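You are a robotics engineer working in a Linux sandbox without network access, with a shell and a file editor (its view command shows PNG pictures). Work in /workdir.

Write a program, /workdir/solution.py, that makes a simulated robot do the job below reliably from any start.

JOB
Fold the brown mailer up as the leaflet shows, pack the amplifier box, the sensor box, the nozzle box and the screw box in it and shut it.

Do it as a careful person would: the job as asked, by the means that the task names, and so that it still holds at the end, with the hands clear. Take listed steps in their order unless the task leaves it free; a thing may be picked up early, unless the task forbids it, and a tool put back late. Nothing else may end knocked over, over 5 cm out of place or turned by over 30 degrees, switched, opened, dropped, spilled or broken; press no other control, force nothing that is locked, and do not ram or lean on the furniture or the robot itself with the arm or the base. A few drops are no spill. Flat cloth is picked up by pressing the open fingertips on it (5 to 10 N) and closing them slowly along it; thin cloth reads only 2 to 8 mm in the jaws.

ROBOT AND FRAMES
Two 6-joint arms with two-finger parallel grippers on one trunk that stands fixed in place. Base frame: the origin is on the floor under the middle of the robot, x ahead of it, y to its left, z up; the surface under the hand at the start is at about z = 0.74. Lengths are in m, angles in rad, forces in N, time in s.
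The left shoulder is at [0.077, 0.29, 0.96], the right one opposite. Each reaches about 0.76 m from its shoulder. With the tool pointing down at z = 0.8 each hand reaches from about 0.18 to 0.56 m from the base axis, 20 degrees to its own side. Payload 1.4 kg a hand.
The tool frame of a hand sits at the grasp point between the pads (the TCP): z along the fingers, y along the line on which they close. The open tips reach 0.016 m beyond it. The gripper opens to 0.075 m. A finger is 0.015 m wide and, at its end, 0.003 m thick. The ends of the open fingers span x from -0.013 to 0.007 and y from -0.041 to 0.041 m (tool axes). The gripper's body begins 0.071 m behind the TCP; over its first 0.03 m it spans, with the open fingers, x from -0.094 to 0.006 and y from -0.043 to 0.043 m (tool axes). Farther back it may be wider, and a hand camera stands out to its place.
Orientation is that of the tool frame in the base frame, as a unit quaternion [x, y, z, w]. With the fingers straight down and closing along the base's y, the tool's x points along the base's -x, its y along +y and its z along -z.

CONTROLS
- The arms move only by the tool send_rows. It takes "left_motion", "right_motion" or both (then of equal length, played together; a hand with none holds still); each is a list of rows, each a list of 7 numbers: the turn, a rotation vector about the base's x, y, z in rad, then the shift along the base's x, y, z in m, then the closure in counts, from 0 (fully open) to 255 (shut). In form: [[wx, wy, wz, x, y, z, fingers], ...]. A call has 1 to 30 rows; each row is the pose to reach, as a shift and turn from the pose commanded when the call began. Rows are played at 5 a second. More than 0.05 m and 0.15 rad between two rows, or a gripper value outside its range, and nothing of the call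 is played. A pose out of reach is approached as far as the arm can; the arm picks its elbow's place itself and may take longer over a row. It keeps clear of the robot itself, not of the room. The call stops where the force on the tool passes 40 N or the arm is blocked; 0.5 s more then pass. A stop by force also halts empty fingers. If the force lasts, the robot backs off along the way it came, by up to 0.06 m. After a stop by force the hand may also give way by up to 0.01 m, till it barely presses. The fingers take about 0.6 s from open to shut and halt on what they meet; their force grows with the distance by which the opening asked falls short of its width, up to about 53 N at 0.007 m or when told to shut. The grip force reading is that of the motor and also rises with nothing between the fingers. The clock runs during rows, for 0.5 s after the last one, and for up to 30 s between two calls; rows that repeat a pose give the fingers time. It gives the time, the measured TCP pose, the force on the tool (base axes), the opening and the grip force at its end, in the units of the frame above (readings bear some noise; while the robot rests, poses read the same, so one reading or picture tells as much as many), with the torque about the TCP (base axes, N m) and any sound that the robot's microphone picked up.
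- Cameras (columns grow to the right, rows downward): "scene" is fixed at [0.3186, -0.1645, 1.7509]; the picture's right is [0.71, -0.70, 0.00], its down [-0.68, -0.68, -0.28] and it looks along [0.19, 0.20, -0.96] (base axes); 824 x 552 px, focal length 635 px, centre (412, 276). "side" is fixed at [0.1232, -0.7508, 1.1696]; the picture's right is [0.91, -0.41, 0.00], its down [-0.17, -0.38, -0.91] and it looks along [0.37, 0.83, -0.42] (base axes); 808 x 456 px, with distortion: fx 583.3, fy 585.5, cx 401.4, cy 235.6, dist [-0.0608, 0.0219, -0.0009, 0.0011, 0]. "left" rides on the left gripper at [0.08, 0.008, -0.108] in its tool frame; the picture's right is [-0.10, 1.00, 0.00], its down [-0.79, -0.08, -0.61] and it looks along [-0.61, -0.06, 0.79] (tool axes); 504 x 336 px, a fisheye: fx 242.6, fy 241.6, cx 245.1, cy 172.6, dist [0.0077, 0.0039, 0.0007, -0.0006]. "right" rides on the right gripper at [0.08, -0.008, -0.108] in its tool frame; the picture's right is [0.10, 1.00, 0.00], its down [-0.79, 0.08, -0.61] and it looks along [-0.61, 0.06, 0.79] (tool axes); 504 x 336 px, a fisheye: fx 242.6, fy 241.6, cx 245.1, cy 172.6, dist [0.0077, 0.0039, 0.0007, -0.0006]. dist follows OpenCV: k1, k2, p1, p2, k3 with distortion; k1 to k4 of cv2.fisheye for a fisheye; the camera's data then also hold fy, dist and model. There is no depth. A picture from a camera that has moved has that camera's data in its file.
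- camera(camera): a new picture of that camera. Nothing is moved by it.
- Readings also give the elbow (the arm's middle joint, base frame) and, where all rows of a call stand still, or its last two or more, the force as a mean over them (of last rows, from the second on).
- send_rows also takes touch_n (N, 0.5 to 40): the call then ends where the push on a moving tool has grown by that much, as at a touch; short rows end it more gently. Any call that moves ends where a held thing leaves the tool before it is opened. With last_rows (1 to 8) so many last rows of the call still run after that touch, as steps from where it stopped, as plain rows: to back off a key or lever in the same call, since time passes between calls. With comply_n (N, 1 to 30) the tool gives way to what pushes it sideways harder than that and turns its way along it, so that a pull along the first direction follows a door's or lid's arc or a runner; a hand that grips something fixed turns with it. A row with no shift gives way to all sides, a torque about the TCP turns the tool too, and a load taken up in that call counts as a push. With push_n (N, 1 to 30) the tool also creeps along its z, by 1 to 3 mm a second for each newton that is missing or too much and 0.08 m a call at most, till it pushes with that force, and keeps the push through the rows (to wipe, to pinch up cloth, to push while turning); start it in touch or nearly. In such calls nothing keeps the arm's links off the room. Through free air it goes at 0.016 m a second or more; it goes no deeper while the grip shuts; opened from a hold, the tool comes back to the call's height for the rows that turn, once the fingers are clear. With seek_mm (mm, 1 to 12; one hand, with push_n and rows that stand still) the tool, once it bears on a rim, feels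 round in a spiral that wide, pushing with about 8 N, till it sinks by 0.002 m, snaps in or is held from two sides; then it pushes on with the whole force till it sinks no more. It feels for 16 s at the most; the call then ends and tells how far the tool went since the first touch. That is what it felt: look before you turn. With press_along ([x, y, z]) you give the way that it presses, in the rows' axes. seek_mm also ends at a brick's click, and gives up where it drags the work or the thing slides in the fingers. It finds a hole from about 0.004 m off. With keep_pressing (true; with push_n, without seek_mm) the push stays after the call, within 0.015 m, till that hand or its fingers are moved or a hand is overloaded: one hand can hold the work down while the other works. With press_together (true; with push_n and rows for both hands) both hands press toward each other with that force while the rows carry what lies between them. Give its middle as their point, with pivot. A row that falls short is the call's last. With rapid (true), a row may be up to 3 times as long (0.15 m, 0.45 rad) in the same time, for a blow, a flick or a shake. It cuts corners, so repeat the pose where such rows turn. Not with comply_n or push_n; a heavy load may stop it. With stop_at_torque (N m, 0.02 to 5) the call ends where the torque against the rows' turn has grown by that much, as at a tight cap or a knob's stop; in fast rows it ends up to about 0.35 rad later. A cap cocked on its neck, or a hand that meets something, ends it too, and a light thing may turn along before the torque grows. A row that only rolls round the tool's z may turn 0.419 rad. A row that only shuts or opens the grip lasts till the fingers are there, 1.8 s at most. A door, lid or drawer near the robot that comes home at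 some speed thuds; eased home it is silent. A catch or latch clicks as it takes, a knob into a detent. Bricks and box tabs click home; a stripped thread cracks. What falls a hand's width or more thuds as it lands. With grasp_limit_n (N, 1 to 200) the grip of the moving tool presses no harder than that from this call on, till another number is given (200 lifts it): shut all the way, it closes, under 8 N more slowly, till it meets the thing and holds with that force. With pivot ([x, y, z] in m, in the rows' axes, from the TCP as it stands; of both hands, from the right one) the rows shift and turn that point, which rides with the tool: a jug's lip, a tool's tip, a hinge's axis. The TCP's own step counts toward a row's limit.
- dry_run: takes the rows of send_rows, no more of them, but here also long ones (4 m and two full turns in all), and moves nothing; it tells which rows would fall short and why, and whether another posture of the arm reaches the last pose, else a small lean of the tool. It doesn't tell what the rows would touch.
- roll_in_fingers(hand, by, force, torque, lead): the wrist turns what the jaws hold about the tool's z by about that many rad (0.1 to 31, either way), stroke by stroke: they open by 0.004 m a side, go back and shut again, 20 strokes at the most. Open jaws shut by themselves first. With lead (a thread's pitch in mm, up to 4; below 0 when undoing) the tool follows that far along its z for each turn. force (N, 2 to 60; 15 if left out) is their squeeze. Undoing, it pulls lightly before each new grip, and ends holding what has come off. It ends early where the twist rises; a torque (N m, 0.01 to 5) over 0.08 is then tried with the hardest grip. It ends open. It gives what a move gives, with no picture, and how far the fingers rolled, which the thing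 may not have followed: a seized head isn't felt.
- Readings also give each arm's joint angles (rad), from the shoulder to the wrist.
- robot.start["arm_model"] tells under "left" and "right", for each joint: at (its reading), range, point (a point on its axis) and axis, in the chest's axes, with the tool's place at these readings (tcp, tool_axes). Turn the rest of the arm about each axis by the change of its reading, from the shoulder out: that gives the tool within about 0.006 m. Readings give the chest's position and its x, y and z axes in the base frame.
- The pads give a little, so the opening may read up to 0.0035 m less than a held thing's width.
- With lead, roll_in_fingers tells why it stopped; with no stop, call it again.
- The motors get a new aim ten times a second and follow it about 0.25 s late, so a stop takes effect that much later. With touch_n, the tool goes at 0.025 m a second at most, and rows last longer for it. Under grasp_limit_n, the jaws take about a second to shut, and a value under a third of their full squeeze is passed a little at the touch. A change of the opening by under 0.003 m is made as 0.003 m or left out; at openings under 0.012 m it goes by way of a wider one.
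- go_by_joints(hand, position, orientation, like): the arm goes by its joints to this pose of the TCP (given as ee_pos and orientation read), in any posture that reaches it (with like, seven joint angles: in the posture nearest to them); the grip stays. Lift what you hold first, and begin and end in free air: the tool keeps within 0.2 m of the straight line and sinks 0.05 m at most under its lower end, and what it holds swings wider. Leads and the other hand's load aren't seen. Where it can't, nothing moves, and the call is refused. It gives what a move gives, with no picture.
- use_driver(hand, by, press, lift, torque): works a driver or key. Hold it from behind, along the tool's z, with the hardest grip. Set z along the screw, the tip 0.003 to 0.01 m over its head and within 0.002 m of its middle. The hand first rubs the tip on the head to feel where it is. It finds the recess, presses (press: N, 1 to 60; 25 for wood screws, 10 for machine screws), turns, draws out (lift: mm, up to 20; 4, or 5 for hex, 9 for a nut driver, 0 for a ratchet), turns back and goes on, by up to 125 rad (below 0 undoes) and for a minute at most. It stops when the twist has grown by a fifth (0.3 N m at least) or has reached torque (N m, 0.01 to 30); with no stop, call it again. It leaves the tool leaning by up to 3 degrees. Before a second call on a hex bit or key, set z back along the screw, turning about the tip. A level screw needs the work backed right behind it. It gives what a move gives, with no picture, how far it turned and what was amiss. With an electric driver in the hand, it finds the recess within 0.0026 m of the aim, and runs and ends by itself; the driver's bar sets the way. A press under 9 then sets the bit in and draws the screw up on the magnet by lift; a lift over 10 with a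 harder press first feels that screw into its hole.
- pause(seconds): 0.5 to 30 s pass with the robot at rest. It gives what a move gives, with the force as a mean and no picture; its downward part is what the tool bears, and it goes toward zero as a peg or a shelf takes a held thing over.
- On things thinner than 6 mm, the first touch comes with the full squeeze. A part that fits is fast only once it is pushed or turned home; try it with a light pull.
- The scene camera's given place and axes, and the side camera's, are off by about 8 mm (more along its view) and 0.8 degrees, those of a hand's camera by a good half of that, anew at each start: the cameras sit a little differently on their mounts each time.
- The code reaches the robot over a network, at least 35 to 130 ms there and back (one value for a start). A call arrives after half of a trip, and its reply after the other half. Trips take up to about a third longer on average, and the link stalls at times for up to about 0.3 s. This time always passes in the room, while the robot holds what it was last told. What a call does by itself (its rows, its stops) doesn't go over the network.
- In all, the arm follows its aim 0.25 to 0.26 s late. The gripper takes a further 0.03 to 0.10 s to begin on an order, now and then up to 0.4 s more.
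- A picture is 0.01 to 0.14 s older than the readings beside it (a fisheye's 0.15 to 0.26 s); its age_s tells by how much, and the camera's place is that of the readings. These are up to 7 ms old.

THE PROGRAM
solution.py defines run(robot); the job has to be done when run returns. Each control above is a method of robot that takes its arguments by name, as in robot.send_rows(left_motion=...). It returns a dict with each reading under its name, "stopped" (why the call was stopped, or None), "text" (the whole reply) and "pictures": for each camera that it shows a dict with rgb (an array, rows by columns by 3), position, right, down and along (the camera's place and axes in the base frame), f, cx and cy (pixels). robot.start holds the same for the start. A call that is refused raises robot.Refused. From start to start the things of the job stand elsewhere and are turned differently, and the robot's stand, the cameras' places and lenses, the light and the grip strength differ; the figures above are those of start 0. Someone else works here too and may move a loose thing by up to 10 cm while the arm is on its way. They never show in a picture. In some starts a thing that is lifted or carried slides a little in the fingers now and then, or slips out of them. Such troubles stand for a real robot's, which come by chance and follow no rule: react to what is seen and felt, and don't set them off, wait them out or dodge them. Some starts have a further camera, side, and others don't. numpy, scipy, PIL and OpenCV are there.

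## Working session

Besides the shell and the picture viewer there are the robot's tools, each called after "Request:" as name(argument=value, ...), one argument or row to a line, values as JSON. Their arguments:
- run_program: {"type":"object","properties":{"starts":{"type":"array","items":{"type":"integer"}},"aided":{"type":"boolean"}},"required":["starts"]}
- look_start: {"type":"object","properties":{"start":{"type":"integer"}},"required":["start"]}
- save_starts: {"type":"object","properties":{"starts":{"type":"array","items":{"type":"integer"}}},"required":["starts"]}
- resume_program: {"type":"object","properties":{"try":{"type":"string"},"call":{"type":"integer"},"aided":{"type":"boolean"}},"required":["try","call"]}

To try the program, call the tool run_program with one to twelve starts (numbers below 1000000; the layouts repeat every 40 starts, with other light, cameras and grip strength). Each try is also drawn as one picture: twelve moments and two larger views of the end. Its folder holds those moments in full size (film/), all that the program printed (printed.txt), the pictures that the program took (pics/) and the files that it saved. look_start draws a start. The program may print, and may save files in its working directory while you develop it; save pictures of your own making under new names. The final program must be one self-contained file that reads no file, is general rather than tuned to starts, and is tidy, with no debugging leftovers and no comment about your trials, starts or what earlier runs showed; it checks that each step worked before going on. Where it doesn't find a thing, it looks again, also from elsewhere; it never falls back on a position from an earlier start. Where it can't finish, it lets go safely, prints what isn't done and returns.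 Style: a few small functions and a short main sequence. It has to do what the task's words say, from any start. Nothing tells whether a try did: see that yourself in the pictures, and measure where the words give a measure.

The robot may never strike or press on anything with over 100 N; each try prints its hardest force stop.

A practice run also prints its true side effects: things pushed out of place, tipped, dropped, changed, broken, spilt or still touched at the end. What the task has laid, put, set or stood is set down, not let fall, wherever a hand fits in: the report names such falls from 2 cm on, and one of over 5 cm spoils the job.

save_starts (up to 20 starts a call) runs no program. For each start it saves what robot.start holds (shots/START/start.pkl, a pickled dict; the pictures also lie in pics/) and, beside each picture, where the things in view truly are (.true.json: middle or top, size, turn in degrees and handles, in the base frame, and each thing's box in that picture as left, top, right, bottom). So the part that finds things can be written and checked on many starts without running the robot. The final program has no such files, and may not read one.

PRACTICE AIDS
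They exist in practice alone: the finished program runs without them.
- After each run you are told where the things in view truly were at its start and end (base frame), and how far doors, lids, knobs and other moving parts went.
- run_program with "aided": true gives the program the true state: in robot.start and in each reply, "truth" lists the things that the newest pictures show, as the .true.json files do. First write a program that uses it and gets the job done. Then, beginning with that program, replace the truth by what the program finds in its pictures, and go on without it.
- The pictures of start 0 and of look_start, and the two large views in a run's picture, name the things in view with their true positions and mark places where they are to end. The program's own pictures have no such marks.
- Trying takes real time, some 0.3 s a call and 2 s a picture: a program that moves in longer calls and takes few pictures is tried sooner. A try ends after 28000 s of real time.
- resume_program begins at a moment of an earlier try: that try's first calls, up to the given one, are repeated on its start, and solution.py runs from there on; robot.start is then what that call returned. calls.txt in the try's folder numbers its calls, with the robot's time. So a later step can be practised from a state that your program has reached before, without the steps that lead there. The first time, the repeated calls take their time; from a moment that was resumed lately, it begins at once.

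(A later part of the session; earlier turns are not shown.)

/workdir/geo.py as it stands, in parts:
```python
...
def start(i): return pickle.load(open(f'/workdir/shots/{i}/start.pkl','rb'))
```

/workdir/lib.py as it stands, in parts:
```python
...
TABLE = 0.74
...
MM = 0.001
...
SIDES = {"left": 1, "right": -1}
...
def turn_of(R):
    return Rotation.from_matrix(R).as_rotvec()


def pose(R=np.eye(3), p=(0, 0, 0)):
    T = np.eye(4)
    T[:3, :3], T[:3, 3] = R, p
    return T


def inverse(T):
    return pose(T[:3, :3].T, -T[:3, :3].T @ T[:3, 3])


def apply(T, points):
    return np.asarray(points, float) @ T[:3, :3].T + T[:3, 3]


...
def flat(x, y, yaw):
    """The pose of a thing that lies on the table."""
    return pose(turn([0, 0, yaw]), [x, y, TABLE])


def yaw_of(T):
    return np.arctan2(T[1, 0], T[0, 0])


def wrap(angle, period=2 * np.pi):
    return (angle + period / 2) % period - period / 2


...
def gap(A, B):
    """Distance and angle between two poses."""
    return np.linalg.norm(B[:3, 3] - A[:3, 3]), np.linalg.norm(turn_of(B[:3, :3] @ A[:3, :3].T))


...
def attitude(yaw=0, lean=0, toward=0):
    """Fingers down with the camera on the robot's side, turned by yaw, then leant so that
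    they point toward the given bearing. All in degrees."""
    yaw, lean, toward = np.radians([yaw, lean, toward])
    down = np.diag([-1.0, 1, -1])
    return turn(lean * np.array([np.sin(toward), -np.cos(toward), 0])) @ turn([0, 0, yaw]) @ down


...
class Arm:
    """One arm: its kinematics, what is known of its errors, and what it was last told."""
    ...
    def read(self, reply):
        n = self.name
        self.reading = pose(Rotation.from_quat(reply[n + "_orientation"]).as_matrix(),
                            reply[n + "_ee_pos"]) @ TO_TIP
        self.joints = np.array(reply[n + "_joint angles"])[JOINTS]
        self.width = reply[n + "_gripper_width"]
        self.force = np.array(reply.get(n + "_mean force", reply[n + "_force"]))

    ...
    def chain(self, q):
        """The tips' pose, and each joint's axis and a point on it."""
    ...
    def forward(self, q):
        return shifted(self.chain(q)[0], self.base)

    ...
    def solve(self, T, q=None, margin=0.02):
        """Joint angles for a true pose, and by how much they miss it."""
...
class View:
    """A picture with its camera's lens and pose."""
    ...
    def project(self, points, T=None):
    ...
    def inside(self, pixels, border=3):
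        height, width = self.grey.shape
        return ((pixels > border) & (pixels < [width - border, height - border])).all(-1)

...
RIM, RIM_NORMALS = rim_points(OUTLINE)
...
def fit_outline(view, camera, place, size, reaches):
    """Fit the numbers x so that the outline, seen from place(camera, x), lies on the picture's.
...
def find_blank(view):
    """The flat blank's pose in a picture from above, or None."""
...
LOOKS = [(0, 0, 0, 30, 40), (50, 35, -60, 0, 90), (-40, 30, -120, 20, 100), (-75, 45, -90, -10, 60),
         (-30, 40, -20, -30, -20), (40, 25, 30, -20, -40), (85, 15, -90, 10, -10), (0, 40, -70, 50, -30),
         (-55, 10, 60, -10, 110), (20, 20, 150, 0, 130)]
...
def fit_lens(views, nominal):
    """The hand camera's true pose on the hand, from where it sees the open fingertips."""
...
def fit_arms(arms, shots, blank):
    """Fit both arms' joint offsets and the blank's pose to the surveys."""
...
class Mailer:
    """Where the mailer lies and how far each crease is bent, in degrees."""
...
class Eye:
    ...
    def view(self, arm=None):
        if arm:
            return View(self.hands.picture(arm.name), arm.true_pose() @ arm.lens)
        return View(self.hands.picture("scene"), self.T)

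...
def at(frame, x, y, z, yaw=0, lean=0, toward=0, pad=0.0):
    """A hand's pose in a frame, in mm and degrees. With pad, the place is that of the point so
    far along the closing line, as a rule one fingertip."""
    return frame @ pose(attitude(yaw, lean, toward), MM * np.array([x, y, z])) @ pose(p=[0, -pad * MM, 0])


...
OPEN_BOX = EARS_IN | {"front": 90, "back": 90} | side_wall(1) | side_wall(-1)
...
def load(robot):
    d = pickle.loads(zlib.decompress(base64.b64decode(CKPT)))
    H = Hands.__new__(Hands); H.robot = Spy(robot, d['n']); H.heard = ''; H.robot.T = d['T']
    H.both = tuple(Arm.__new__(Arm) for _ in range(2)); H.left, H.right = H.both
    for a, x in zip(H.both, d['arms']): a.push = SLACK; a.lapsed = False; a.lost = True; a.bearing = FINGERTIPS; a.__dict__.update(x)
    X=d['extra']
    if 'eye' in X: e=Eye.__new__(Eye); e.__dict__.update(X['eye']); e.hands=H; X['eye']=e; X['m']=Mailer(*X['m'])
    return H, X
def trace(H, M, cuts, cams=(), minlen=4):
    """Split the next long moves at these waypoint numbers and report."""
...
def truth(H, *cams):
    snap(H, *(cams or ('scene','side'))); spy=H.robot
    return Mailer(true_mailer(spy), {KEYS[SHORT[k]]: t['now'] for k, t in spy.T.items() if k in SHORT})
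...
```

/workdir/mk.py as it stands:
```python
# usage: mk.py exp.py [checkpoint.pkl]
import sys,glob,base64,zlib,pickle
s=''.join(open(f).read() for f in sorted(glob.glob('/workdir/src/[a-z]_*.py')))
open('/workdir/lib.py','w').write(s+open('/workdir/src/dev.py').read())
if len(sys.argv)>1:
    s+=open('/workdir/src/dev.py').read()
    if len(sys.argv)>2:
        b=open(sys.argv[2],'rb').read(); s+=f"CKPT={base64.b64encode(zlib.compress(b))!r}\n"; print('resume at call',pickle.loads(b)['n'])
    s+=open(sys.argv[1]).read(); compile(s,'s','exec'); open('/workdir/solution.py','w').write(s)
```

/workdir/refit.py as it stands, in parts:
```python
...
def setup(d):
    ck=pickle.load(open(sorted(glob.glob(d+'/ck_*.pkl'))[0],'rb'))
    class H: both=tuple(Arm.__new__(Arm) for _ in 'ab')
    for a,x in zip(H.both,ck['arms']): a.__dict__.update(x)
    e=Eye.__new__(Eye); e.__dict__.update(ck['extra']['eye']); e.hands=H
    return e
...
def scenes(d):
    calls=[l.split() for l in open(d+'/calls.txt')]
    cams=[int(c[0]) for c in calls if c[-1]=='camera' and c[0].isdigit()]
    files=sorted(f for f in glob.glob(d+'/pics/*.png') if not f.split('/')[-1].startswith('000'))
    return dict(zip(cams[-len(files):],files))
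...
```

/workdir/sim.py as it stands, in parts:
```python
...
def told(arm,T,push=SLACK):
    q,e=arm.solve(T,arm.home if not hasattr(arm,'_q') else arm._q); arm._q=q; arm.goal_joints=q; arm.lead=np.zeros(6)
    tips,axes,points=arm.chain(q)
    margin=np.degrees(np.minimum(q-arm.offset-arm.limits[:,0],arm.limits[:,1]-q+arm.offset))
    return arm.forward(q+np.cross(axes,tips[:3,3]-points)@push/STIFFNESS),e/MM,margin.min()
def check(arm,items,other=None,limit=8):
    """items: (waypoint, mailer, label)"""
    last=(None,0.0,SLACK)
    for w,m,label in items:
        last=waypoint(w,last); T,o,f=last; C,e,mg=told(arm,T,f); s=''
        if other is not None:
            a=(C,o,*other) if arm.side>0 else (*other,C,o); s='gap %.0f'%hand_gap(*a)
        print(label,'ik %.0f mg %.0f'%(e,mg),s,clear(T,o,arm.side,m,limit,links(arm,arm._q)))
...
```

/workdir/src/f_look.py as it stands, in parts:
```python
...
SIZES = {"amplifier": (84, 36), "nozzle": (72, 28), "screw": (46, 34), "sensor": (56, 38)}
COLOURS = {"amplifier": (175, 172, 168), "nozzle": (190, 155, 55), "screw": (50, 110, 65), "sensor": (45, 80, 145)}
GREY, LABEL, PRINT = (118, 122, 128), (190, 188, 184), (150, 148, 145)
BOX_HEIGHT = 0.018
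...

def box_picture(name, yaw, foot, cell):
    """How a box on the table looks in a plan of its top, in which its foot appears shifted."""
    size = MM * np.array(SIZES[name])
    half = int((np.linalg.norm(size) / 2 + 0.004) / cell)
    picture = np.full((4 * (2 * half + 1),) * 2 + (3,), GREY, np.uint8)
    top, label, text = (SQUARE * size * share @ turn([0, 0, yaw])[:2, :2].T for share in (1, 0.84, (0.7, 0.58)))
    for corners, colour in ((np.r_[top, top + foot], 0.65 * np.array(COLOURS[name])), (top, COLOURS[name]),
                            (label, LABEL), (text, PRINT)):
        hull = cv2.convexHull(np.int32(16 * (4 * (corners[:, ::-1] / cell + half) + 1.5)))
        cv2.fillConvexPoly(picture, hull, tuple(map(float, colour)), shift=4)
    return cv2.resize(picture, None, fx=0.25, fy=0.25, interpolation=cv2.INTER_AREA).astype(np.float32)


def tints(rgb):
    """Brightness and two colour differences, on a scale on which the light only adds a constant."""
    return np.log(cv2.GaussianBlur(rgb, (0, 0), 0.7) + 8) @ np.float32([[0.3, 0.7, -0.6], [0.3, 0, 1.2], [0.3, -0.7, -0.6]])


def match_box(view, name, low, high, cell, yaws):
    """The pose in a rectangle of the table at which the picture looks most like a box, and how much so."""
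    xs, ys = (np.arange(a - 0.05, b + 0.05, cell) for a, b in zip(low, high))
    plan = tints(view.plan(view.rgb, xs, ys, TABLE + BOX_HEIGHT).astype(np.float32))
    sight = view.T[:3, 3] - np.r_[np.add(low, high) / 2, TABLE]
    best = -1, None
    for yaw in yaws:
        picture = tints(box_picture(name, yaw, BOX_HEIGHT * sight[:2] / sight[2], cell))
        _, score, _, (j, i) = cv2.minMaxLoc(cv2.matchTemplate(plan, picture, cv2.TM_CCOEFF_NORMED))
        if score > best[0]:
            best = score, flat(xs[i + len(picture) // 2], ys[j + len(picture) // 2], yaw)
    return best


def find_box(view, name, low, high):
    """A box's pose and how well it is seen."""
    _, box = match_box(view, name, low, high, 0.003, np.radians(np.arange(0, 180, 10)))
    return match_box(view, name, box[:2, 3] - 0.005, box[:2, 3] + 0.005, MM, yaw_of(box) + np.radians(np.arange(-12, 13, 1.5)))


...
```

View /workdir/v/m.png

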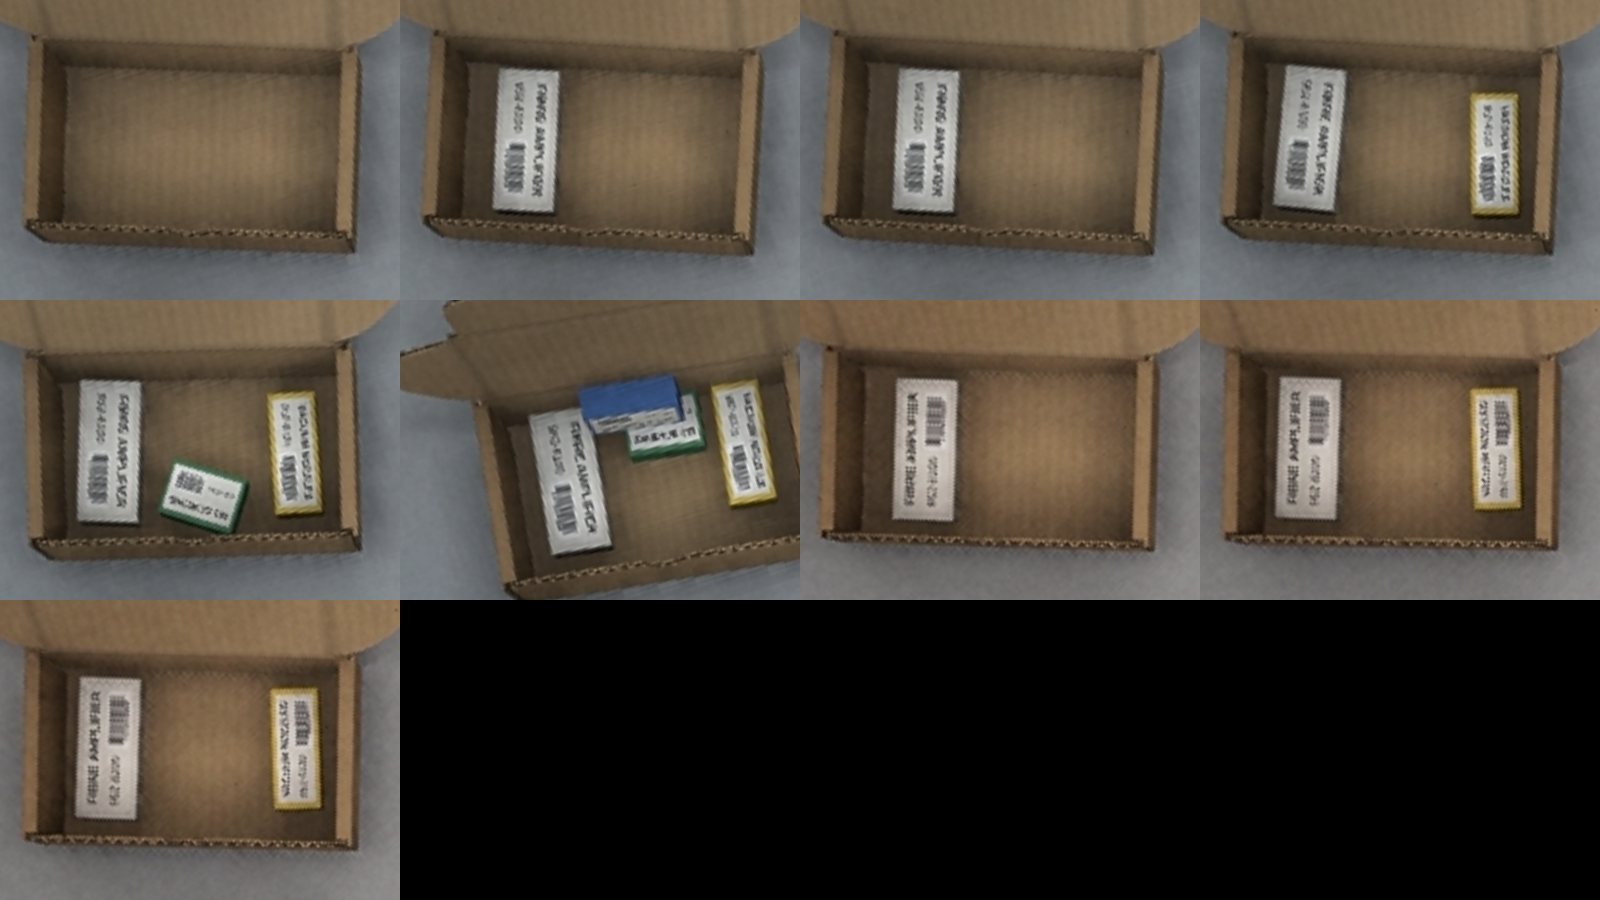

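```bash
cd /workdir; grep "table\|box \|hand sees\|SEE\|park" runs/084_start0/log.txt | cut -c1-100 | head -50; head -60 runs/084_start0/calls.txt | tr '\n' ';'; ls runs/084_start0/pics | head -60 | tr '\n' ' '
```

```text
table [ 305.7 -441.5] offsets [array([ 1.7, -1.3,  2.8, -4.7, -0.1,  3.8]), array([-1.4,  0. ,  0.7,
   box amplifier 0.87 [589.7 277.5]
   box screw 0.78 [ 599.7 -204.5]
   box nozzle 0.80 [ 465.7 -362.5]
   box sensor 0.76 [483.7 324.5]
park screw right [ 645.7 -246.5]
   hand sees screw 0.86 [2. 2.]
   box amplifier 0.87 [589.7 277.5]
   box screw 0.80 [ 640.7 -244.5]
   box nozzle 0.80 [ 465.7 -362.5]
   box sensor 0.76 [483.7 324.5]
park sensor left [505.7 353.5]
   hand sees sensor 0.79 [-9. -3.]
   box amplifier 0.87 [589.7 277.5]
   box screw 0.80 [ 640.7 -244.5]
   box nozzle 0.80 [ 465.7 -362.5]
   box sensor 0.80 [504.7 358.5]
[68] SEE [437.7  -9.5] 3.5 err [ -0.3 -11.5] -1.5
[73] SEE [438.8 -33.8] 39.9 err [ -0.2 -11.8] -2.1
[78] SEE [453.1 -45.6] 77.6 err [ -0.9 -12.6] -1.4
[82] SEE [444.5 -53.2] 88.1 err [ -1.5 -12.2] -1.9 F=10/-0
[108] SEE [436.7 -46.9] 89.7 err [ -2.3 -11.9] -1.3 B=95/96? lid=-23/-25? Lfe=13/0 Lbe=-44/-45? Rbe=
[115] SEE [438.8 -23. ] 90.4 err [ -1.2 -11. ] -1.6 B=93/95 lid=-22/-23 Lbe=-46/-45? Rbe=-44/-45?
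[119] SEE [438.8 -23. ] 90.4 err [ -0.2 -12. ] -1.6 F=12/8 B=95/94 lid=-23/-23 Lbe=-44/-45 Rbe=-44/-
[129] SEE [436.2  -2.4] 93.5 err [ -0.8 -11.4] -1.5 F=123/89? B=95/92? lid=-24/-24 flap=-9/-4 Lfe=-2
[134] SEE [400.7   4. ] 0.3 err [  0.7 -11. ] -1.7 F=148/89? B=95/93? lid=-26/-25? Lfe=-44/-16 Rfe=-
[149] SEE [402.    4.7] 0.5 err [  2.  -10.3] -1.5 F=77/78? B=94/81? lid=-46/-25? Lfe=24/88 Rfe=-17/
[164] SEE [404.    4.2] 0.0 err [  2.  -10.8] -2.0 F=78/79? B=82/80? lid=-22/-25? flap=-20/-4? Lfe=9
[192] SEE [419.6   8.5] 4.4 err [  0.6 -11.5] -1.6 F=87/88? B=83/91? lid=-18/-25? flap=16/-4? Lfe=90
[214] SEE [438.    3.9] -1.5 err [  2.  -11.1] -2.5 F=90/89? B=90/90? lid=-22/-25? Lfe=90/90 Rfe=90/
   box amplifier 0.87 [589.7 277.5]
   hand sees amplifier 0.66 [-8. -4.]
[226] SEE [438.    3.9] -1.5 err [  3.  -13.1] -1.5 F=85/89? B=90/90? lid=-22/-25? Lfe=90/90 Rfe=90/
   box nozzle 0.80 [ 465.7 -362.5]
   hand sees nozzle 0.77 [-2. -2.]
[239] SEE [437.9   2.6] -1.5 err [  2.9 -11.4] -2.5 F=85/89? B=90/90? lid=-22/-25? Lfe=90/90 Rfe=90/
   box screw 0.80 [ 640.7 -244.5]
   hand sees screw 0.88 [1. 1.]
[252] SEE [437.9   2.6] -1.5 err [  2.9 -11.4] -2.5 F=85/89? B=90/90? lid=-22/-25? Lfe=90/90 Rfe=90/
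   box screw 0.42 [423.7 -54.5]
   box screw 0.20 [550.7 409.5]
   box screw 0.40 [ 648.7 -276.5]
    box = eye.boxes([name])[name]
    raise Failed(f"the {' and the '.join(set(names) - set(found))} box was not found")
<run_path>.Failed: the screw box was not found
1 1.6 s go_by_joints;2 3.1 s go_by_joints;3 3.2 s camera;4 5.4 s go_by_joints;5 5.5 s camera;6 7.5 s go_by_joints;7 7.6 s camera;8 9.4 s go_by_joints;9 9.5 s camera;10 11.2 s go_by_joints;11 11.3 s camera;12 12.7 s go_by_joints;13 12.8 s camera;14 14.4 s go_by_joints;15 14.5 s camera;16 16.0 s go_by_joints;17 16.2 s camera;18 17.7 s go_by_joints;19 17.8 s camera;20 19.1 s go_by_joints;21 19.2 s camera;22 20.6 s go_by_joints;23 20.7 s camera;24 22.4 s go_by_joints;25 24.0 s go_by_joints;26 24.3 s camera;27 26.2 s go_by_joints;28 26.3 s camera;29 28.0 s go_by_joints;30 28.1 s camera;31 29.7 s go_by_joints;32 29.8 s camera;33 31.1 s go_by_joints;34 31.3 s camera;35 32.8 s go_by_joints;36 32.9 s camera;37 34.0 s go_by_joints;38 34.1 s camera;39 35.6 s go_by_joints;40 35.7 s camera;41 37.1 s go_by_joints;42 37.2 s camera;43 38.7 s go_by_joints;44 38.8 s camera;45 40.6 s go_by_joints;46 40.7 s camera;47 48.3 s camera;48 56.9 s send_rows;49 57.0 s camera;50 59.1 s send_rows;51 62.3 s send_rows;52 63.8 s send_rows;53 66.5 s send_rows;54 68.1 s send_rows;55 70.3 s send_rows;56 74.1 s send_rows;57 74.2 s camera;58 82.2 s send_rows;59 82.3 s camera;60 84.3 s send_rows;000_left.json 000_left.png 000_right.json 000_right.png 000_scene.json 000_scene.png 000_side.json 000_side.png 003_scene.json 003_scene.png 005_left.json 005_left.png 007_left.json 007_left.png 010_left.json 010_left.png 012_left.json 012_left.png 014_left.json 014_left.png 016_left.json 016_left.png 019_left.json 019_left.png 021_left.json 021_left.png 023_left.json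 023_left.png 026_left.json 026_left.png 029_right.json 029_right.png 032_right.json 032_right.png 034_right.json 034_right.png 036_right.json 036_right.png 038_right.json 038_right.png 041_right.json 041_right.png 043_right.json 043_right.png 045_right.json 045_right.png 048_right.json 048_right.png 050_right.json 050_right.png 052_scene.json 052_scene.png 053_scene.json 053_scene.png 056_right.json 056_right.png 067_scene.json 067_scene.png 070_left.json 070_left.png 
```

```bash
cd /workdir; cat > t.py <<'E'
from refit import *
import lib
print=say
d,i=sys.argv[1],int(sys.argv[2])
st=geo.start(i); T=geo.truth(i); b=T['brown mailer']; true=flat(*b['centre'][:2],np.radians(b['yaw']+90))
fs=sorted(glob.glob(d+'/pics/*.png'))[4:]
scene=view(fs[0]); blank=find_blank(scene); print('scene blank',blank[:2,3]/MM,np.degrees(yaw_of(blank)),'true',true[:2,3]/MM,np.degrees(yaw_of(true)))
arms=[Arm(n,st) for n in SIDES]; shots={}
for arm in arms:
    nominal=inverse(arm.reading)@View(st['pictures'][arm.name]).given
    views=[view(f) for f in fs[1:22] if arm.name in f]; shots[arm]=[]
    for v in views:
        q,e=arm.solve(v.given@inverse(nominal),arm.home,margin=0)
        guess=inverse(blank)@(drift if shots[arm] else np.eye(4))@v.given
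        camera,agree=fit_outline(v,guess,slide,3,(30,18)); camera,agree=fit_outline(v,camera,nudge,6,(14,8,4,3,2))
        print(arm.name,agree,'%.2f'%(e/MM),np.degrees(q),'true-given',((true@camera)[:3,3]-v.given[:3,3])/MM,np.degrees(turn_of((true@camera)[:3,:3]@v.given[:3,:3].T)))
        if agree>90: shots[arm].append((q,camera)); drift=blank@camera@inverse(v.given)
    arm.lens=fit_lens(views,nominal); print('lens',(arm.lens[:3,3]-nominal[:3,3])/MM,np.degrees(turn_of(arm.lens[:3,:3]@nominal[:3,:3].T)))
pickle.dump((arms,shots,blank,true),open(f'v/cal{i}.pkl','wb'))
place=fit_arms(arms,shots,blank); print('fit',place[:2,3]/MM,np.degrees(yaw_of(place)))
for arm in arms:
    print(np.degrees(arm.offset),arm.base/MM)
    for q,camera in shots[arm]:
        seen=place@camera@inverse(arm.lens); told=arm.forward(q+arm.offset)
        print('  ',(seen[:3,3]-told[:3,3])/MM,np.degrees(turn_of(seen[:3,:3]@told[:3,:3].T)))
E
python3 t.py runs/084_start0 0
```

```text
scene blank [429.4 -20.4] 5.22967700459257 true [438.   2.] 5.0
left 30 0.01 [31.2 61.6 39.6 78.8 89.7 30.4] true-given [ 8.6 87.9  2.4] [  4.5   3.2 -13.6]
left 176 0.01 [ 17.6  27.1 118.2  10.1  67.4  72.4] true-given [-6.   7.1 -2.2] [-2.  -1.   2.4]
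left 208 0.02 [ 19.6  61.8  43.5  79.   61.2 -21.4] true-given [ 0.6 -6.3 -1.5] [-1.  -3.4  3.4]
left 194 0.01 [ 23.2  32.9 103.7  24.8  49.9 -43.3] true-given [-9.  -4.1  2.5] [-0.8 -0.2  2.7]
left 211 0.02 [ 51.1  31.  104.7   9.7 109.   14.3] true-given [-5.8 -9.3  1.2] [-4.5 -1.   2.2]
left 215 0.01 [ 50.2  52.   59.   63.8 114.3  88.7] true-given [-2.2 -4.1  0.2] [-3.8 -2.6  3.2]
left 156 0.01 [ 27.1  34.   96.9  43.   77.  112.6] true-given [-7.6  4.9  0.1] [-1.3 -2.5  3.4]
left 128 0.01 [29.1 45.8 81.  21.2 65.7 36.8] true-given [-2.5 -2.   1.6] [-2.1 -0.5  2.9]
left 184 0.00 [ 36.3  47.   69.9  63.7  99.5 -18.4] true-given [ -7.9  -6.9 -10.1] [-2.6 -3.3  4. ]
left 113 0.00 [18.4 53.9 61.2 83.6 94.5 39.1] true-given [ -2.2   2.2 -11.9] [-0.3 -4.5  3.5]
lens [-7.5  3.7  0.5] [-0.1 -0.1 -0. ]
right 207 0.00 [28.6 60.4 43.5 75.  89.6 28.1] true-given [10.   6.3 -4.4] [-2.5  0.7 -0.6]
right 162 0.00 [ 11.1  25.5 119.   11.8  65.1  66.3] true-given [14.8  2.4 -6.4] [-1.9  2.1 -1.2]
right 186 0.01 [ 15.   58.4  51.9  77.3  61.6 -26.6] true-given [4.4 8.7 2.2] [-2.1  1.3 -0.8]
right 242 0.00 [ 17.8  31.1 104.2  29.   48.  -50.2] true-given [-3.1  3.5  3.1] [-2.4  2.3 -1.6]
right 230 0.00 [ 47.4  25.  114.3   5.1 106.7  11.2] true-given [ 9.8  3.9 -1.8] [-2.4  0.6 -1.3]
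right 215 0.00 [ 46.9  43.1  75.1  54.7 113.9  85.1] true-given [15.1 -3.8 -6.7] [-3.  -0.1 -0.8]
right 165 0.01 [ 27.3  41.   85.6  47.4  77.2 113.1] true-given [ 13.   -9.9 -17.8] [-3.5  1.2 -1.3]
right 137 0.03 [25.  42.1 86.4 20.  63.4 32.5] true-given [9.7 8.6 0.4] [-2.3  1.7 -1.8]
right 137 0.00 [ 32.1  42.3  80.   58.6  99.2 -22.6] true-given [-0.7  5.5 -6.7] [-2.  -0.3 -1. ]
right 144 0.00 [13.6 50.5 67.7 80.2 96.3 34.4] true-given [12.4  0.8 -7. ] [-1.8  0.5 -0.5]
lens [-8.1  5.5  3.3] [-0.1 -0.1 -0. ]
fit [438.6 -11.8] 3.1784194821159564
[ 1.9 -0.7  1.8 -4.4 -0.2  3.5] [-0.6  1.1 -0.4]
   [-1.2  1.  -1.4] [-0.   0.3 -0.5]
   [ 6.1 -0.7  6.5] [-0.4 -1.8  0.2]
   [-1.3  1.6 -0.7] [0.7 0.3 0.1]
   [-0.5 -2.6 -0.1] [ 0.4  0.3 -0.5]
   [-1.6 -1.2 -1.5] [ 0.1  0.1 -0. ]
   [ 0.5 -2.   0.9] [ 0.2 -0.6  0.1]
   [0.1 0.5 0.7] [0.4 0.2 0.2]
   [ 0.3  0.9 -0.3] [-0.  -0.1  0.5]
   [1.1 1.8 0.2] [-0.2 -0.8  0.1]
[-1.7 -0.   0.8  1.3  1.7  1. ] [ 0.5 -1.2 -0.8]
   [-1.9  1.2  1. ] [0.1 0.  0.2]
   [-0.6  1.9  0.1] [ 0.1 -0.   0.3]
   [ 1.2 -0.1  0.4] [ 0.1 -0.4 -0.1]
   [ 2.4 -1.5  0.3] [-0.5  0.2 -0.4]
   [ 2.3 -0.5 -0.5] [-0.7  0.4  0.2]
   [-1.4  0.7  0.2] [-0.4  0.1  0.2]
   [ 0.2 -4.7 -2.7] [-0.6 -0.2 -0.3]
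   [-1.2  1.7  1. ] [-0.3  0.1 -0. ]
   [-1.5 -0.8 -2.3] [ 0.2 -0.8 -0.2]
   [ 1.8 -0.4  0.2] [ 0.7 -0.7 -0.4]
```

```bash
cd /workdir; cat > planviews.py <<'E'
from refit import *
print=say
rng=np.random.default_rng(1)
st=geo.start(0); arm=Arm('left',st); cam=View(st['pictures']['left']); lens=inverse(arm.reading)@cam.given
blanks=[flat(*b['centre'][:2],np.radians(b['yaw']+90)) for b in (geo.truth(i)['brown mailer'] for i in range(0,30,2))]
def place(L,blank):
    yaw,lean,toward,dx,dy,dz=L
    p=np.array([min(blank[0,3],.44)+dx*MM,blank[1,3]+dy*MM,TABLE+dz*MM])
    for back in np.arange(0,.13,.02):
        T=pose(attitude(yaw,lean,toward),p+back*np.array([-.5,1,0])); q,e=arm.solve(T,arm.home,margin=.08)
        if e<MM: return T,q
    return None,None
def jac(q,T):
    _,ax,pt=arm.chain(q); p=T[:3,3]; R=T[:3,:3]
    J=np.zeros((6,18)); J[:3,0]=[-1,0,0]; J[:3,1]=[0,-1,0]; J[:3,2]=-np.cross([0,0,1],p-[.42,0,0]); J[5,2]=-1
    J[:3,3:9]=np.cross(ax,p-pt).T; J[3:,3:9]=ax.T; J[:3,9:12]=np.eye(3); J[3:,12:15]=R; J[:3,15:]=R
    return J
def info(L,blank):
    T,q=place(L,blank)
    if T is None: return None
    bulges = apply(T, MM * np.array([(98, 0, -150), (98, 0, -116), (-44, 0, -215), (-94, 0, -100)]))
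    if ((bulges[:, 0] < 0.195) & (bulges[:, 2] < 0.92)).any() or bulges[:,0].max()>.6 or T[0,3]>.55: return None
    C=T@lens; P=apply(blank,np.c_[RIM,0*RIM[:,0]]); px=cam.project(P,C)
    d=np.linalg.norm(P-C[:3,3],axis=1)
    ok=cam.inside(px,8)&(px[:,1]<235)&((C[2,3]-TABLE)/d>.35)
    if ok.sum()<170: return None
    J=jac(q,T)/np.r_[[.0015]*3,[.007]*3][:,None]; return J.T@J
work=[pose(attitude(*a),p) for a,p in (((0,7,-90),(.42,.21,.745)),((0,7,-90),(.42,.33,.745)),((0,60,-90),(.42,.2,.745)),((0,60,-90),(.42,.05,.76)),((0,58,-90),(.42,-.05,.745)),
  ((0,18,-30),(.4,.21,.745)),((0,50,-80),(.4,.15,.76)),((-90,40,-90),(.4,.02,.745)),((-90,58,-90),(.5,.09,.84)),((-90,30,-90),(.48,.03,.88)),((0,25,0),(.43,.03,.745)),((0,35,0),(.45,0,.745)),((0,50,0),(.44,.09,.75)),((0,25,0),(.5,.33,.745)),((-90,57,-90),(.37,.05,.79)))]
W=[jac(arm.solve(T,arm.home)[0],T)[:3] for T in work]
for w in W: w[:,12:]=0
P0=np.diag(1/np.r_[.004,.006,.012,[.025]*6,[.002]*3,[.005]*3,[.0007]*3]**2)
def errs(I): C=np.linalg.inv(I); return np.array([np.trace(w@C@w.T) for w in W])
def total(Is): return np.sqrt(np.mean([errs(I) for I in Is]))/MM
def infos(L): return [np.zeros((18,18)) if (x:=info(L,b)) is None else x for b in blanks]
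old=[P0+sum(x) for x in zip(*[infos((*L[:5],90)) for L in LOOKS])]
print('old',total(old),np.sqrt(np.mean([errs(I) for I in old],0))/MM)
cands=[]
while len(cands)<220:
    L=tuple(int(x) for x in (5*rng.integers(-20,19),5*rng.integers(0,13),30*rng.integers(-5,7),10*rng.integers(-12,11),10*rng.integers(-10,30),10*rng.integers(5,20)))
    if info(L,flat(.41,0,0)) is None: continue
    I=infos(L); n=sum(x.any() for x in I)
    if n>=10: cands.append((L,I,n))
cur=[P0]*len(blanks)
for k in range(14):
    j=min(range(len(cands)),key=lambda j: total([a+b for a,b in zip(cur,cands[j][1])])); L,I,n=cands.pop(j); cur=[a+b for a,b in zip(cur,I)]
    print(L,n,'%.2f'%total(cur))
print(np.sqrt(np.mean([errs(I) for I in cur],0))/MM)
E
timeout 560 python3 planviews.py
```

```text
old 1.9774540857136207 [1.9 2.5 2.2 1.9 2.  2.  2.  1.8 1.7 1.7 1.7 1.8 2.  2.6 1.9]
(-40, 20, -30, 80, 140, 80) 15 3.87
(85, 55, -60, -10, 180, 90) 15 2.77
(-45, 20, 0, -110, -80, 140) 15 2.13
(60, 60, -90, -50, 240, 110) 14 1.90
(50, 25, -30, -60, -80, 140) 15 1.71
(-90, 25, -150, -10, 130, 100) 14 1.58
(-30, 10, 60, 100, 190, 180) 15 1.49
(70, 55, -60, -120, 60, 90) 11 1.41
(75, 5, 90, 100, -60, 50) 12 1.34
(-65, 50, -30, -80, 240, 170) 15 1.28
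(55, 20, 0, 60, -60, 90) 14 1.23
(-45, 55, -90, 30, 110, 180) 14 1.19
(-90, 25, 0, 30, 120, 110) 15 1.15
(75, 50, -90, 20, 260, 130) 13 1.12
[1.  1.2 1.2 1.1 1.2 1.  1.1 1.1 1.1 1.1 1.1 1.1 1.2 1.2 1.1]
```

```bash
cd /workdir; cat > t.py <<'E'
from sim import *
import sim
sim.print=say; print=say
A=arms('runs/084_start8/ck_8.pkl')
for x in (.41,.45):
  m=Mailer(flat(x,0,0),OPEN_BOX)
  for arm in A:
    print(arm.name,x)
    for lab,u,v,h,lean,o in (('amp',0,38,0,25,41),('amp22',0,38,0,22,41),('sens',10,-20,3,35,56),('sens',27,2,0,35,61),('sens38',27,2,0,38,61),('sens38',12,-20,3,38,61),('noz',2,-52,18,25,28),('noz',2,-47,0,25,33),('scr',-20,2,0,16,51),('scr',-20,2,0,20,51),('scr',-17,2,40,16,51),('scr',-17,2,80,16,51)):
        if x>.42 and lab!='scr': continue
        arm._q=arm.home; check(arm,[((at(m.place,u,v,6+h,0,lean,0),o*MM),m,f'{lab} {u} {h} {lean}')],limit=22)
E
python3 t.py | sed "s/'floor': '[^']*', //; s/, 'table': '[^']*'//"
```

```text
left 0.41Traceback (most recent call last):
  File "/workdir/t.py", line 11, in <module>
    arm._q=arm.home; check(arm,[((at(m.place,u,v,6+h,0,lean,0),o*MM),m,f'{lab} {u} {h} {lean}')],limit=22)
                     ~~~~~^^^^^^^^^^^^^^^^^^^^^^^^^^^^^^^^^^^^^^^^^^^^^^^^^^^^^^^^^^^^^^^^^^^^^^^^^^^^^^^^
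  File "/workdir/sim.py", line 65, in check
    last=waypoint(w,last); T,o,f=last; C,e,mg=told(arm,T,f); s=''
  File "/workdir/lib.py", line 318, in waypoint
    state[(1, 2, 0)[np.ndim(part)]] = part
    ~~~~~^^^^^^^^^^^^^^^^^^^^^^^^^^
IndexError: list assignment index out of range
```

```bash
cd /workdir; sed -i 's/last=waypoint(w,last)/last=waypoint(last,w)/' sim.py; python3 t.py | sed "s/'floor': '[^']*', //; s/, 'table': '[^']*'//"
```

```text
left 0.41
amp 0 0 25 ik 0 mg 71  {'F': '19body', 'lid': '7f+3', 'Lfe': '8f+2', 'Lbe': '20f+1', 'Lw': '7f+3', 'Lo': '9f+2', 'Lt': '4f+2', 'Li': '4f+2'}
amp22 0 0 22 ik 0 mg 69  {'lid': '3f+3', 'Lfe': '9f+2', 'Lbe': '19f+1', 'Lw': '4f+3', 'Lo': '9f+4', 'Lt': '5f+2', 'Li': '5f+2'}
sens 10 3 35 ik 0 mg 61  {'F': '16body', 'lid': '21f+2', 'flap': '18f-3', 'Rfe': '13f-2', 'Rw': '21f-4', 'Ro': '14f-2', 'Rt': '10f-2', 'Ri': '10f-2'}
sens 27 0 35 ik 0 mg 63  {'B': '16f+1', 'lid': '7f+3', 'flap': '12f+3', 'Lw': '17f+2', 'Rw': '20f-2', 'Lt': '20f+2', 'Li': '20f+2'}
sens38 27 0 38 ik 0 mg 61  {'B': '19f+1', 'lid': '14f+2', 'flap': '13f+3', 'Lfe': '22f+2', 'Lw': '18f+2', 'Lt': '20f+2', 'Rt': '22f-2', 'Li': '20f+2'}
sens38 12 3 38 ik 0 mg 59  {'F': '14body', 'Rfe': '11f-2', 'Ro': '13f-2', 'Rt': '8f-2', 'Ri': '8f-2'}
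noz 2 18 25 ik 0 mg 56  {'lid': '8f+3', 'flap': '8f+3', 'Rfe': '10f-1', 'Rbe': '18f-0', 'Rw': '11f-3', 'Ro': '11f-1', 'Rt': '6f-1', 'Ri': '6f-1'}
noz 2 0 25 ik 0 mg 60  {'F': '21body', 'lid': '6f-3', 'Rfe': '5f-2', 'Rbe': '15f-1', 'Rw': '6f-3', 'Ro': '5f-2', 'Rt': '1f-2', 'Ri': '1f-3'}
scr -20 0 16 ik 0 mg 58  {'F': '12f+1', 'lid': '5f+3', 'Lw': '21f+2'}
scr -20 0 20 ik 0 mg 63  {'F': '7f+2', 'lid': '9f+3', 'Lw': '20f+2'}
scr -17 40 16 ik 0 mg 51  {'lid': '13f+3', 'flap': '10f+3'}
scr -17 80 16 ik 0 mg 43  {'flap': '18f+2'}
right 0.41
amp 0 0 25 ik 0 mg 59  {'F': '19body', 'lid': '7f+3', 'Lfe': '8f+2', 'Lbe': '20f+1', 'Lw': '7f+3', 'Lo': '9f+2', 'Lt': '4f+2', 'Li': '4f+2'}
amp22 0 0 22 ik 0 mg 55  {'lid': '3f+3', 'Lfe': '9f+2', 'Lbe': '19f+1', 'Lw': '4f+3', 'Lo': '9f+4', 'Lt': '5f+2', 'Li': '5f+2'}
sens 10 3 35 ik 0 mg 66  {'F': '16body', 'lid': '21f+2', 'flap': '18f-3', 'Rfe': '13f-2', 'Rw': '21f-4', 'Ro': '14f-2', 'Rt': '10f-2', 'Ri': '10f-2'}
sens 27 0 35 ik 0 mg 66  {'B': '16f+1', 'lid': '7f+3', 'flap': '12f+3', 'Lw': '17f+2', 'Rw': '20f-2', 'Lt': '20f+2', 'Li': '20f+2'}
sens38 27 0 38 ik 0 mg 63  {'B': '19f+1', 'lid': '14f+2', 'flap': '13f+3', 'Lfe': '22f+2', 'Lw': '18f+2', 'Lt': '20f+2', 'Rt': '22f-2', 'Li': '20f+2'}
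sens38 12 3 38 ik 0 mg 64  {'F': '14body', 'Rfe': '11f-2', 'Ro': '13f-2', 'Rt': '8f-2', 'Ri': '8f-2'}
noz 2 18 25 ik 0 mg 69  {'lid': '8f+3', 'flap': '8f+3', 'Rfe': '10f-1', 'Rbe': '18f-0', 'Rw': '11f-3', 'Ro': '11f-1', 'Rt': '6f-1', 'Ri': '6f-1'}
noz 2 0 25 ik 0 mg 70  {'F': '21body', 'lid': '6f-3', 'Rfe': '5f-2', 'Rbe': '15f-1', 'Rw': '6f-3', 'Ro': '5f-2', 'Rt': '1f-2', 'Ri': '1f-3'}
scr -20 0 16 ik 0 mg 55  {'F': '12f+1', 'lid': '5f+3', 'Lw': '21f+2'}
scr -20 0 20 ik 0 mg 60  {'F': '7f+2', 'lid': '9f+3', 'Lw': '20f+2'}
scr -17 40 16 ik 0 mg 48  {'lid': '13f+3', 'flap': '10f+3'}
scr -17 80 16 ik 0 mg 40  {'flap': '18f+2'}
left 0.45
scr -20 0 16 ik 0 mg 53  {'F': '12f+1', 'lid': '5f+3', 'Lw': '21f+2'}
scr -20 0 20 ik 0 mg 59  {'F': '7f+2', 'lid': '9f+3', 'Lw': '20f+2'}
scr -17 40 16 ik 0 mg 46  {'lid': '13f+3', 'flap': '10f+3'}
scr -17 80 16 ik 0 mg 39  {'flap': '18f+2'}
right 0.45
scr -20 0 16 ik 0 mg 50  {'F': '12f+1', 'lid': '5f+3', 'Lw': '21f+2'}
scr -20 0 20 ik 0 mg 56  {'F': '7f+2', 'lid': '9f+3', 'Lw': '20f+2'}
scr -17 40 16 ik 0 mg 43  {'lid': '13f+3', 'flap': '10f+3'}
scr -17 80 16 ik 0 mg 36  {'flap': '18f+2'}
```

```bash
cd /workdir; python3 - <<'E'
import re
p='src/f_look.py'; s=open(p).read()
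s=s.replace('''GREY, LABEL, PRINT = (118, 122, 128), (190, 188, 184), (150, 148, 145)''','''GREY, BROWN, LABEL, PRINT = (118, 122, 128), (115, 88, 60), (190, 188, 184), (150, 148, 145)''')
s=s.replace('''def box_picture(name, yaw, foot, cell):
    """How a box on the table looks''','''def box_picture(name, ground, yaw, foot, cell):
    """How a box looks''')
s=s.replace("(3,), GREY, np.uint8)","(3,), ground, np.uint8)")
s=s.replace("def match_box(view, name, low, high, cell, yaws):","def match_box(view, name, ground, low, high, cell, yaws):")
s=s.replace('''        picture = tints(box_picture(name, yaw, BOX_HEIGHT * sight[:2] / sight[2], cell))
        _, score, _, (j, i) = cv2.minMaxLoc(cv2.matchTemplate(plan, picture, cv2.TM_CCOEFF_NORMED))
''','''        picture = box_picture(name, ground, yaw, BOX_HEIGHT * sight[:2] / sight[2], cell)
        near = cv2.dilate(np.uint8((picture != ground).any(2)), np.ones((2 * round(0.004 / cell) + 1,) * 2))
        scores = cv2.matchTemplate(plan, tints(picture), cv2.TM_CCOEFF_NORMED, mask=near if ground == BROWN else None)
        _, score, _, (j, i) = cv2.minMaxLoc(np.nan_to_num(scores, posinf=0))
''')
s=s.replace('''def find_box(view, name, low, high):''','''def find_box(view, name, low, high, ground=GREY):''')
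s=s.replace("match_box(view, name, low, high, 0.003","match_box(view, name, ground, low, high, 0.003")
s=s.replace("return match_box(view, name, box[:2, 3] - 0.005, box[:2, 3] + 0.005, MM, yaw_of(box)","return match_box(view, name, ground, box[:2, 3] - 0.005, box[:2, 3] + 0.005, MM,\n                     yaw_of(box)")
open(p,'w').write(s)
E
cat > t.py <<'E'
from refit import *
print=say
for d in ('runs/084_start8','runs/084_start0'):
    e=setup(d); S=scenes(d)
    for L in pickle.load(open(d+'/looks.pkl','rb')):
        if L['n']>215 and L['n']<290:
            v=view(S[L['n']],e.T); P=L['got'][0]; o=[]
            for name in SIZES:
                s,b=find_box(v,name,P[:2,3]-[.04,.07],P[:2,3]+[.04,.07],BROWN); r=inverse(P)@b
                s2,b2=find_box(v,name,e.table[0],e.table[1]+[.1,0]);
                o.append(f'{name[:3]} {s:.2f} {r[0,3]/MM:.0f},{r[1,3]/MM:.0f},{np.degrees(wrap(yaw_of(r),np.pi)):.0f} ({s2:.2f} {gap(P,b2)[0]/MM:.0f})')
            print(L['n'],' | '.join(o))
E
python3 mk.py; python3 t.py
```

```text
222 amp 0.50 -1,-13,-86 (0.89 355) | noz 0.40 -2,-16,-88 (0.80 350) | scr 0.43 -2,-29,-88 (0.81 316) | sen 0.39 4,-36,2 (0.81 391)
234 amp 0.83 4,45,1 (0.66 44) | noz 0.45 -4,39,2 (0.80 353) | scr 0.55 -23,45,-89 (0.81 319) | sen 0.50 -12,44,2 (0.81 388)
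245 amp 0.83 4,45,1 (0.66 44) | noz 0.45 -4,39,2 (0.80 351) | scr 0.55 -23,45,-89 (0.81 319) | sen 0.50 -12,44,1 (0.82 388)
258 amp 0.84 5,55,-2 (0.62 55) | noz 0.79 2,-57,3 (0.44 58) | scr 0.53 -22,55,89 (0.81 318) | sen 0.49 -10,56,-1 (0.81 390)
271 amp 0.84 1,55,-3 (0.53 483) | noz 0.79 -2,-57,3 (0.42 57) | scr 0.80 -27,-0,72 (0.55 27) | sen 0.51 -15,55,-1 (0.81 390)
285 amp 0.75 -22,-14,-90 (0.53 475) | noz 0.45 -15,-23,-90 (0.41 87) | scr 0.55 -21,-41,-1 (0.18 403) | sen 0.51 -21,-30,-90 (0.18 399)
226 amp 0.86 -0,46,0 (0.64 46) | noz 0.53 -11,39,0 (0.80 367) | scr 0.49 -22,43,0 (0.80 321) | sen 0.51 -16,46,0 (0.80 361)
239 amp 0.86 1,56,0 (0.60 55) | noz 0.80 3,-57,3 (0.42 58) | scr 0.55 -11,-57,3 (0.80 320) | sen 0.50 -15,56,0 (0.80 362)
252 amp 0.86 1,56,0 (0.60 55) | noz 0.80 3,-57,3 (0.42 58) | scr 0.55 -11,-57,3 (0.41 59) | sen 0.50 -15,56,0 (0.80 362)
```

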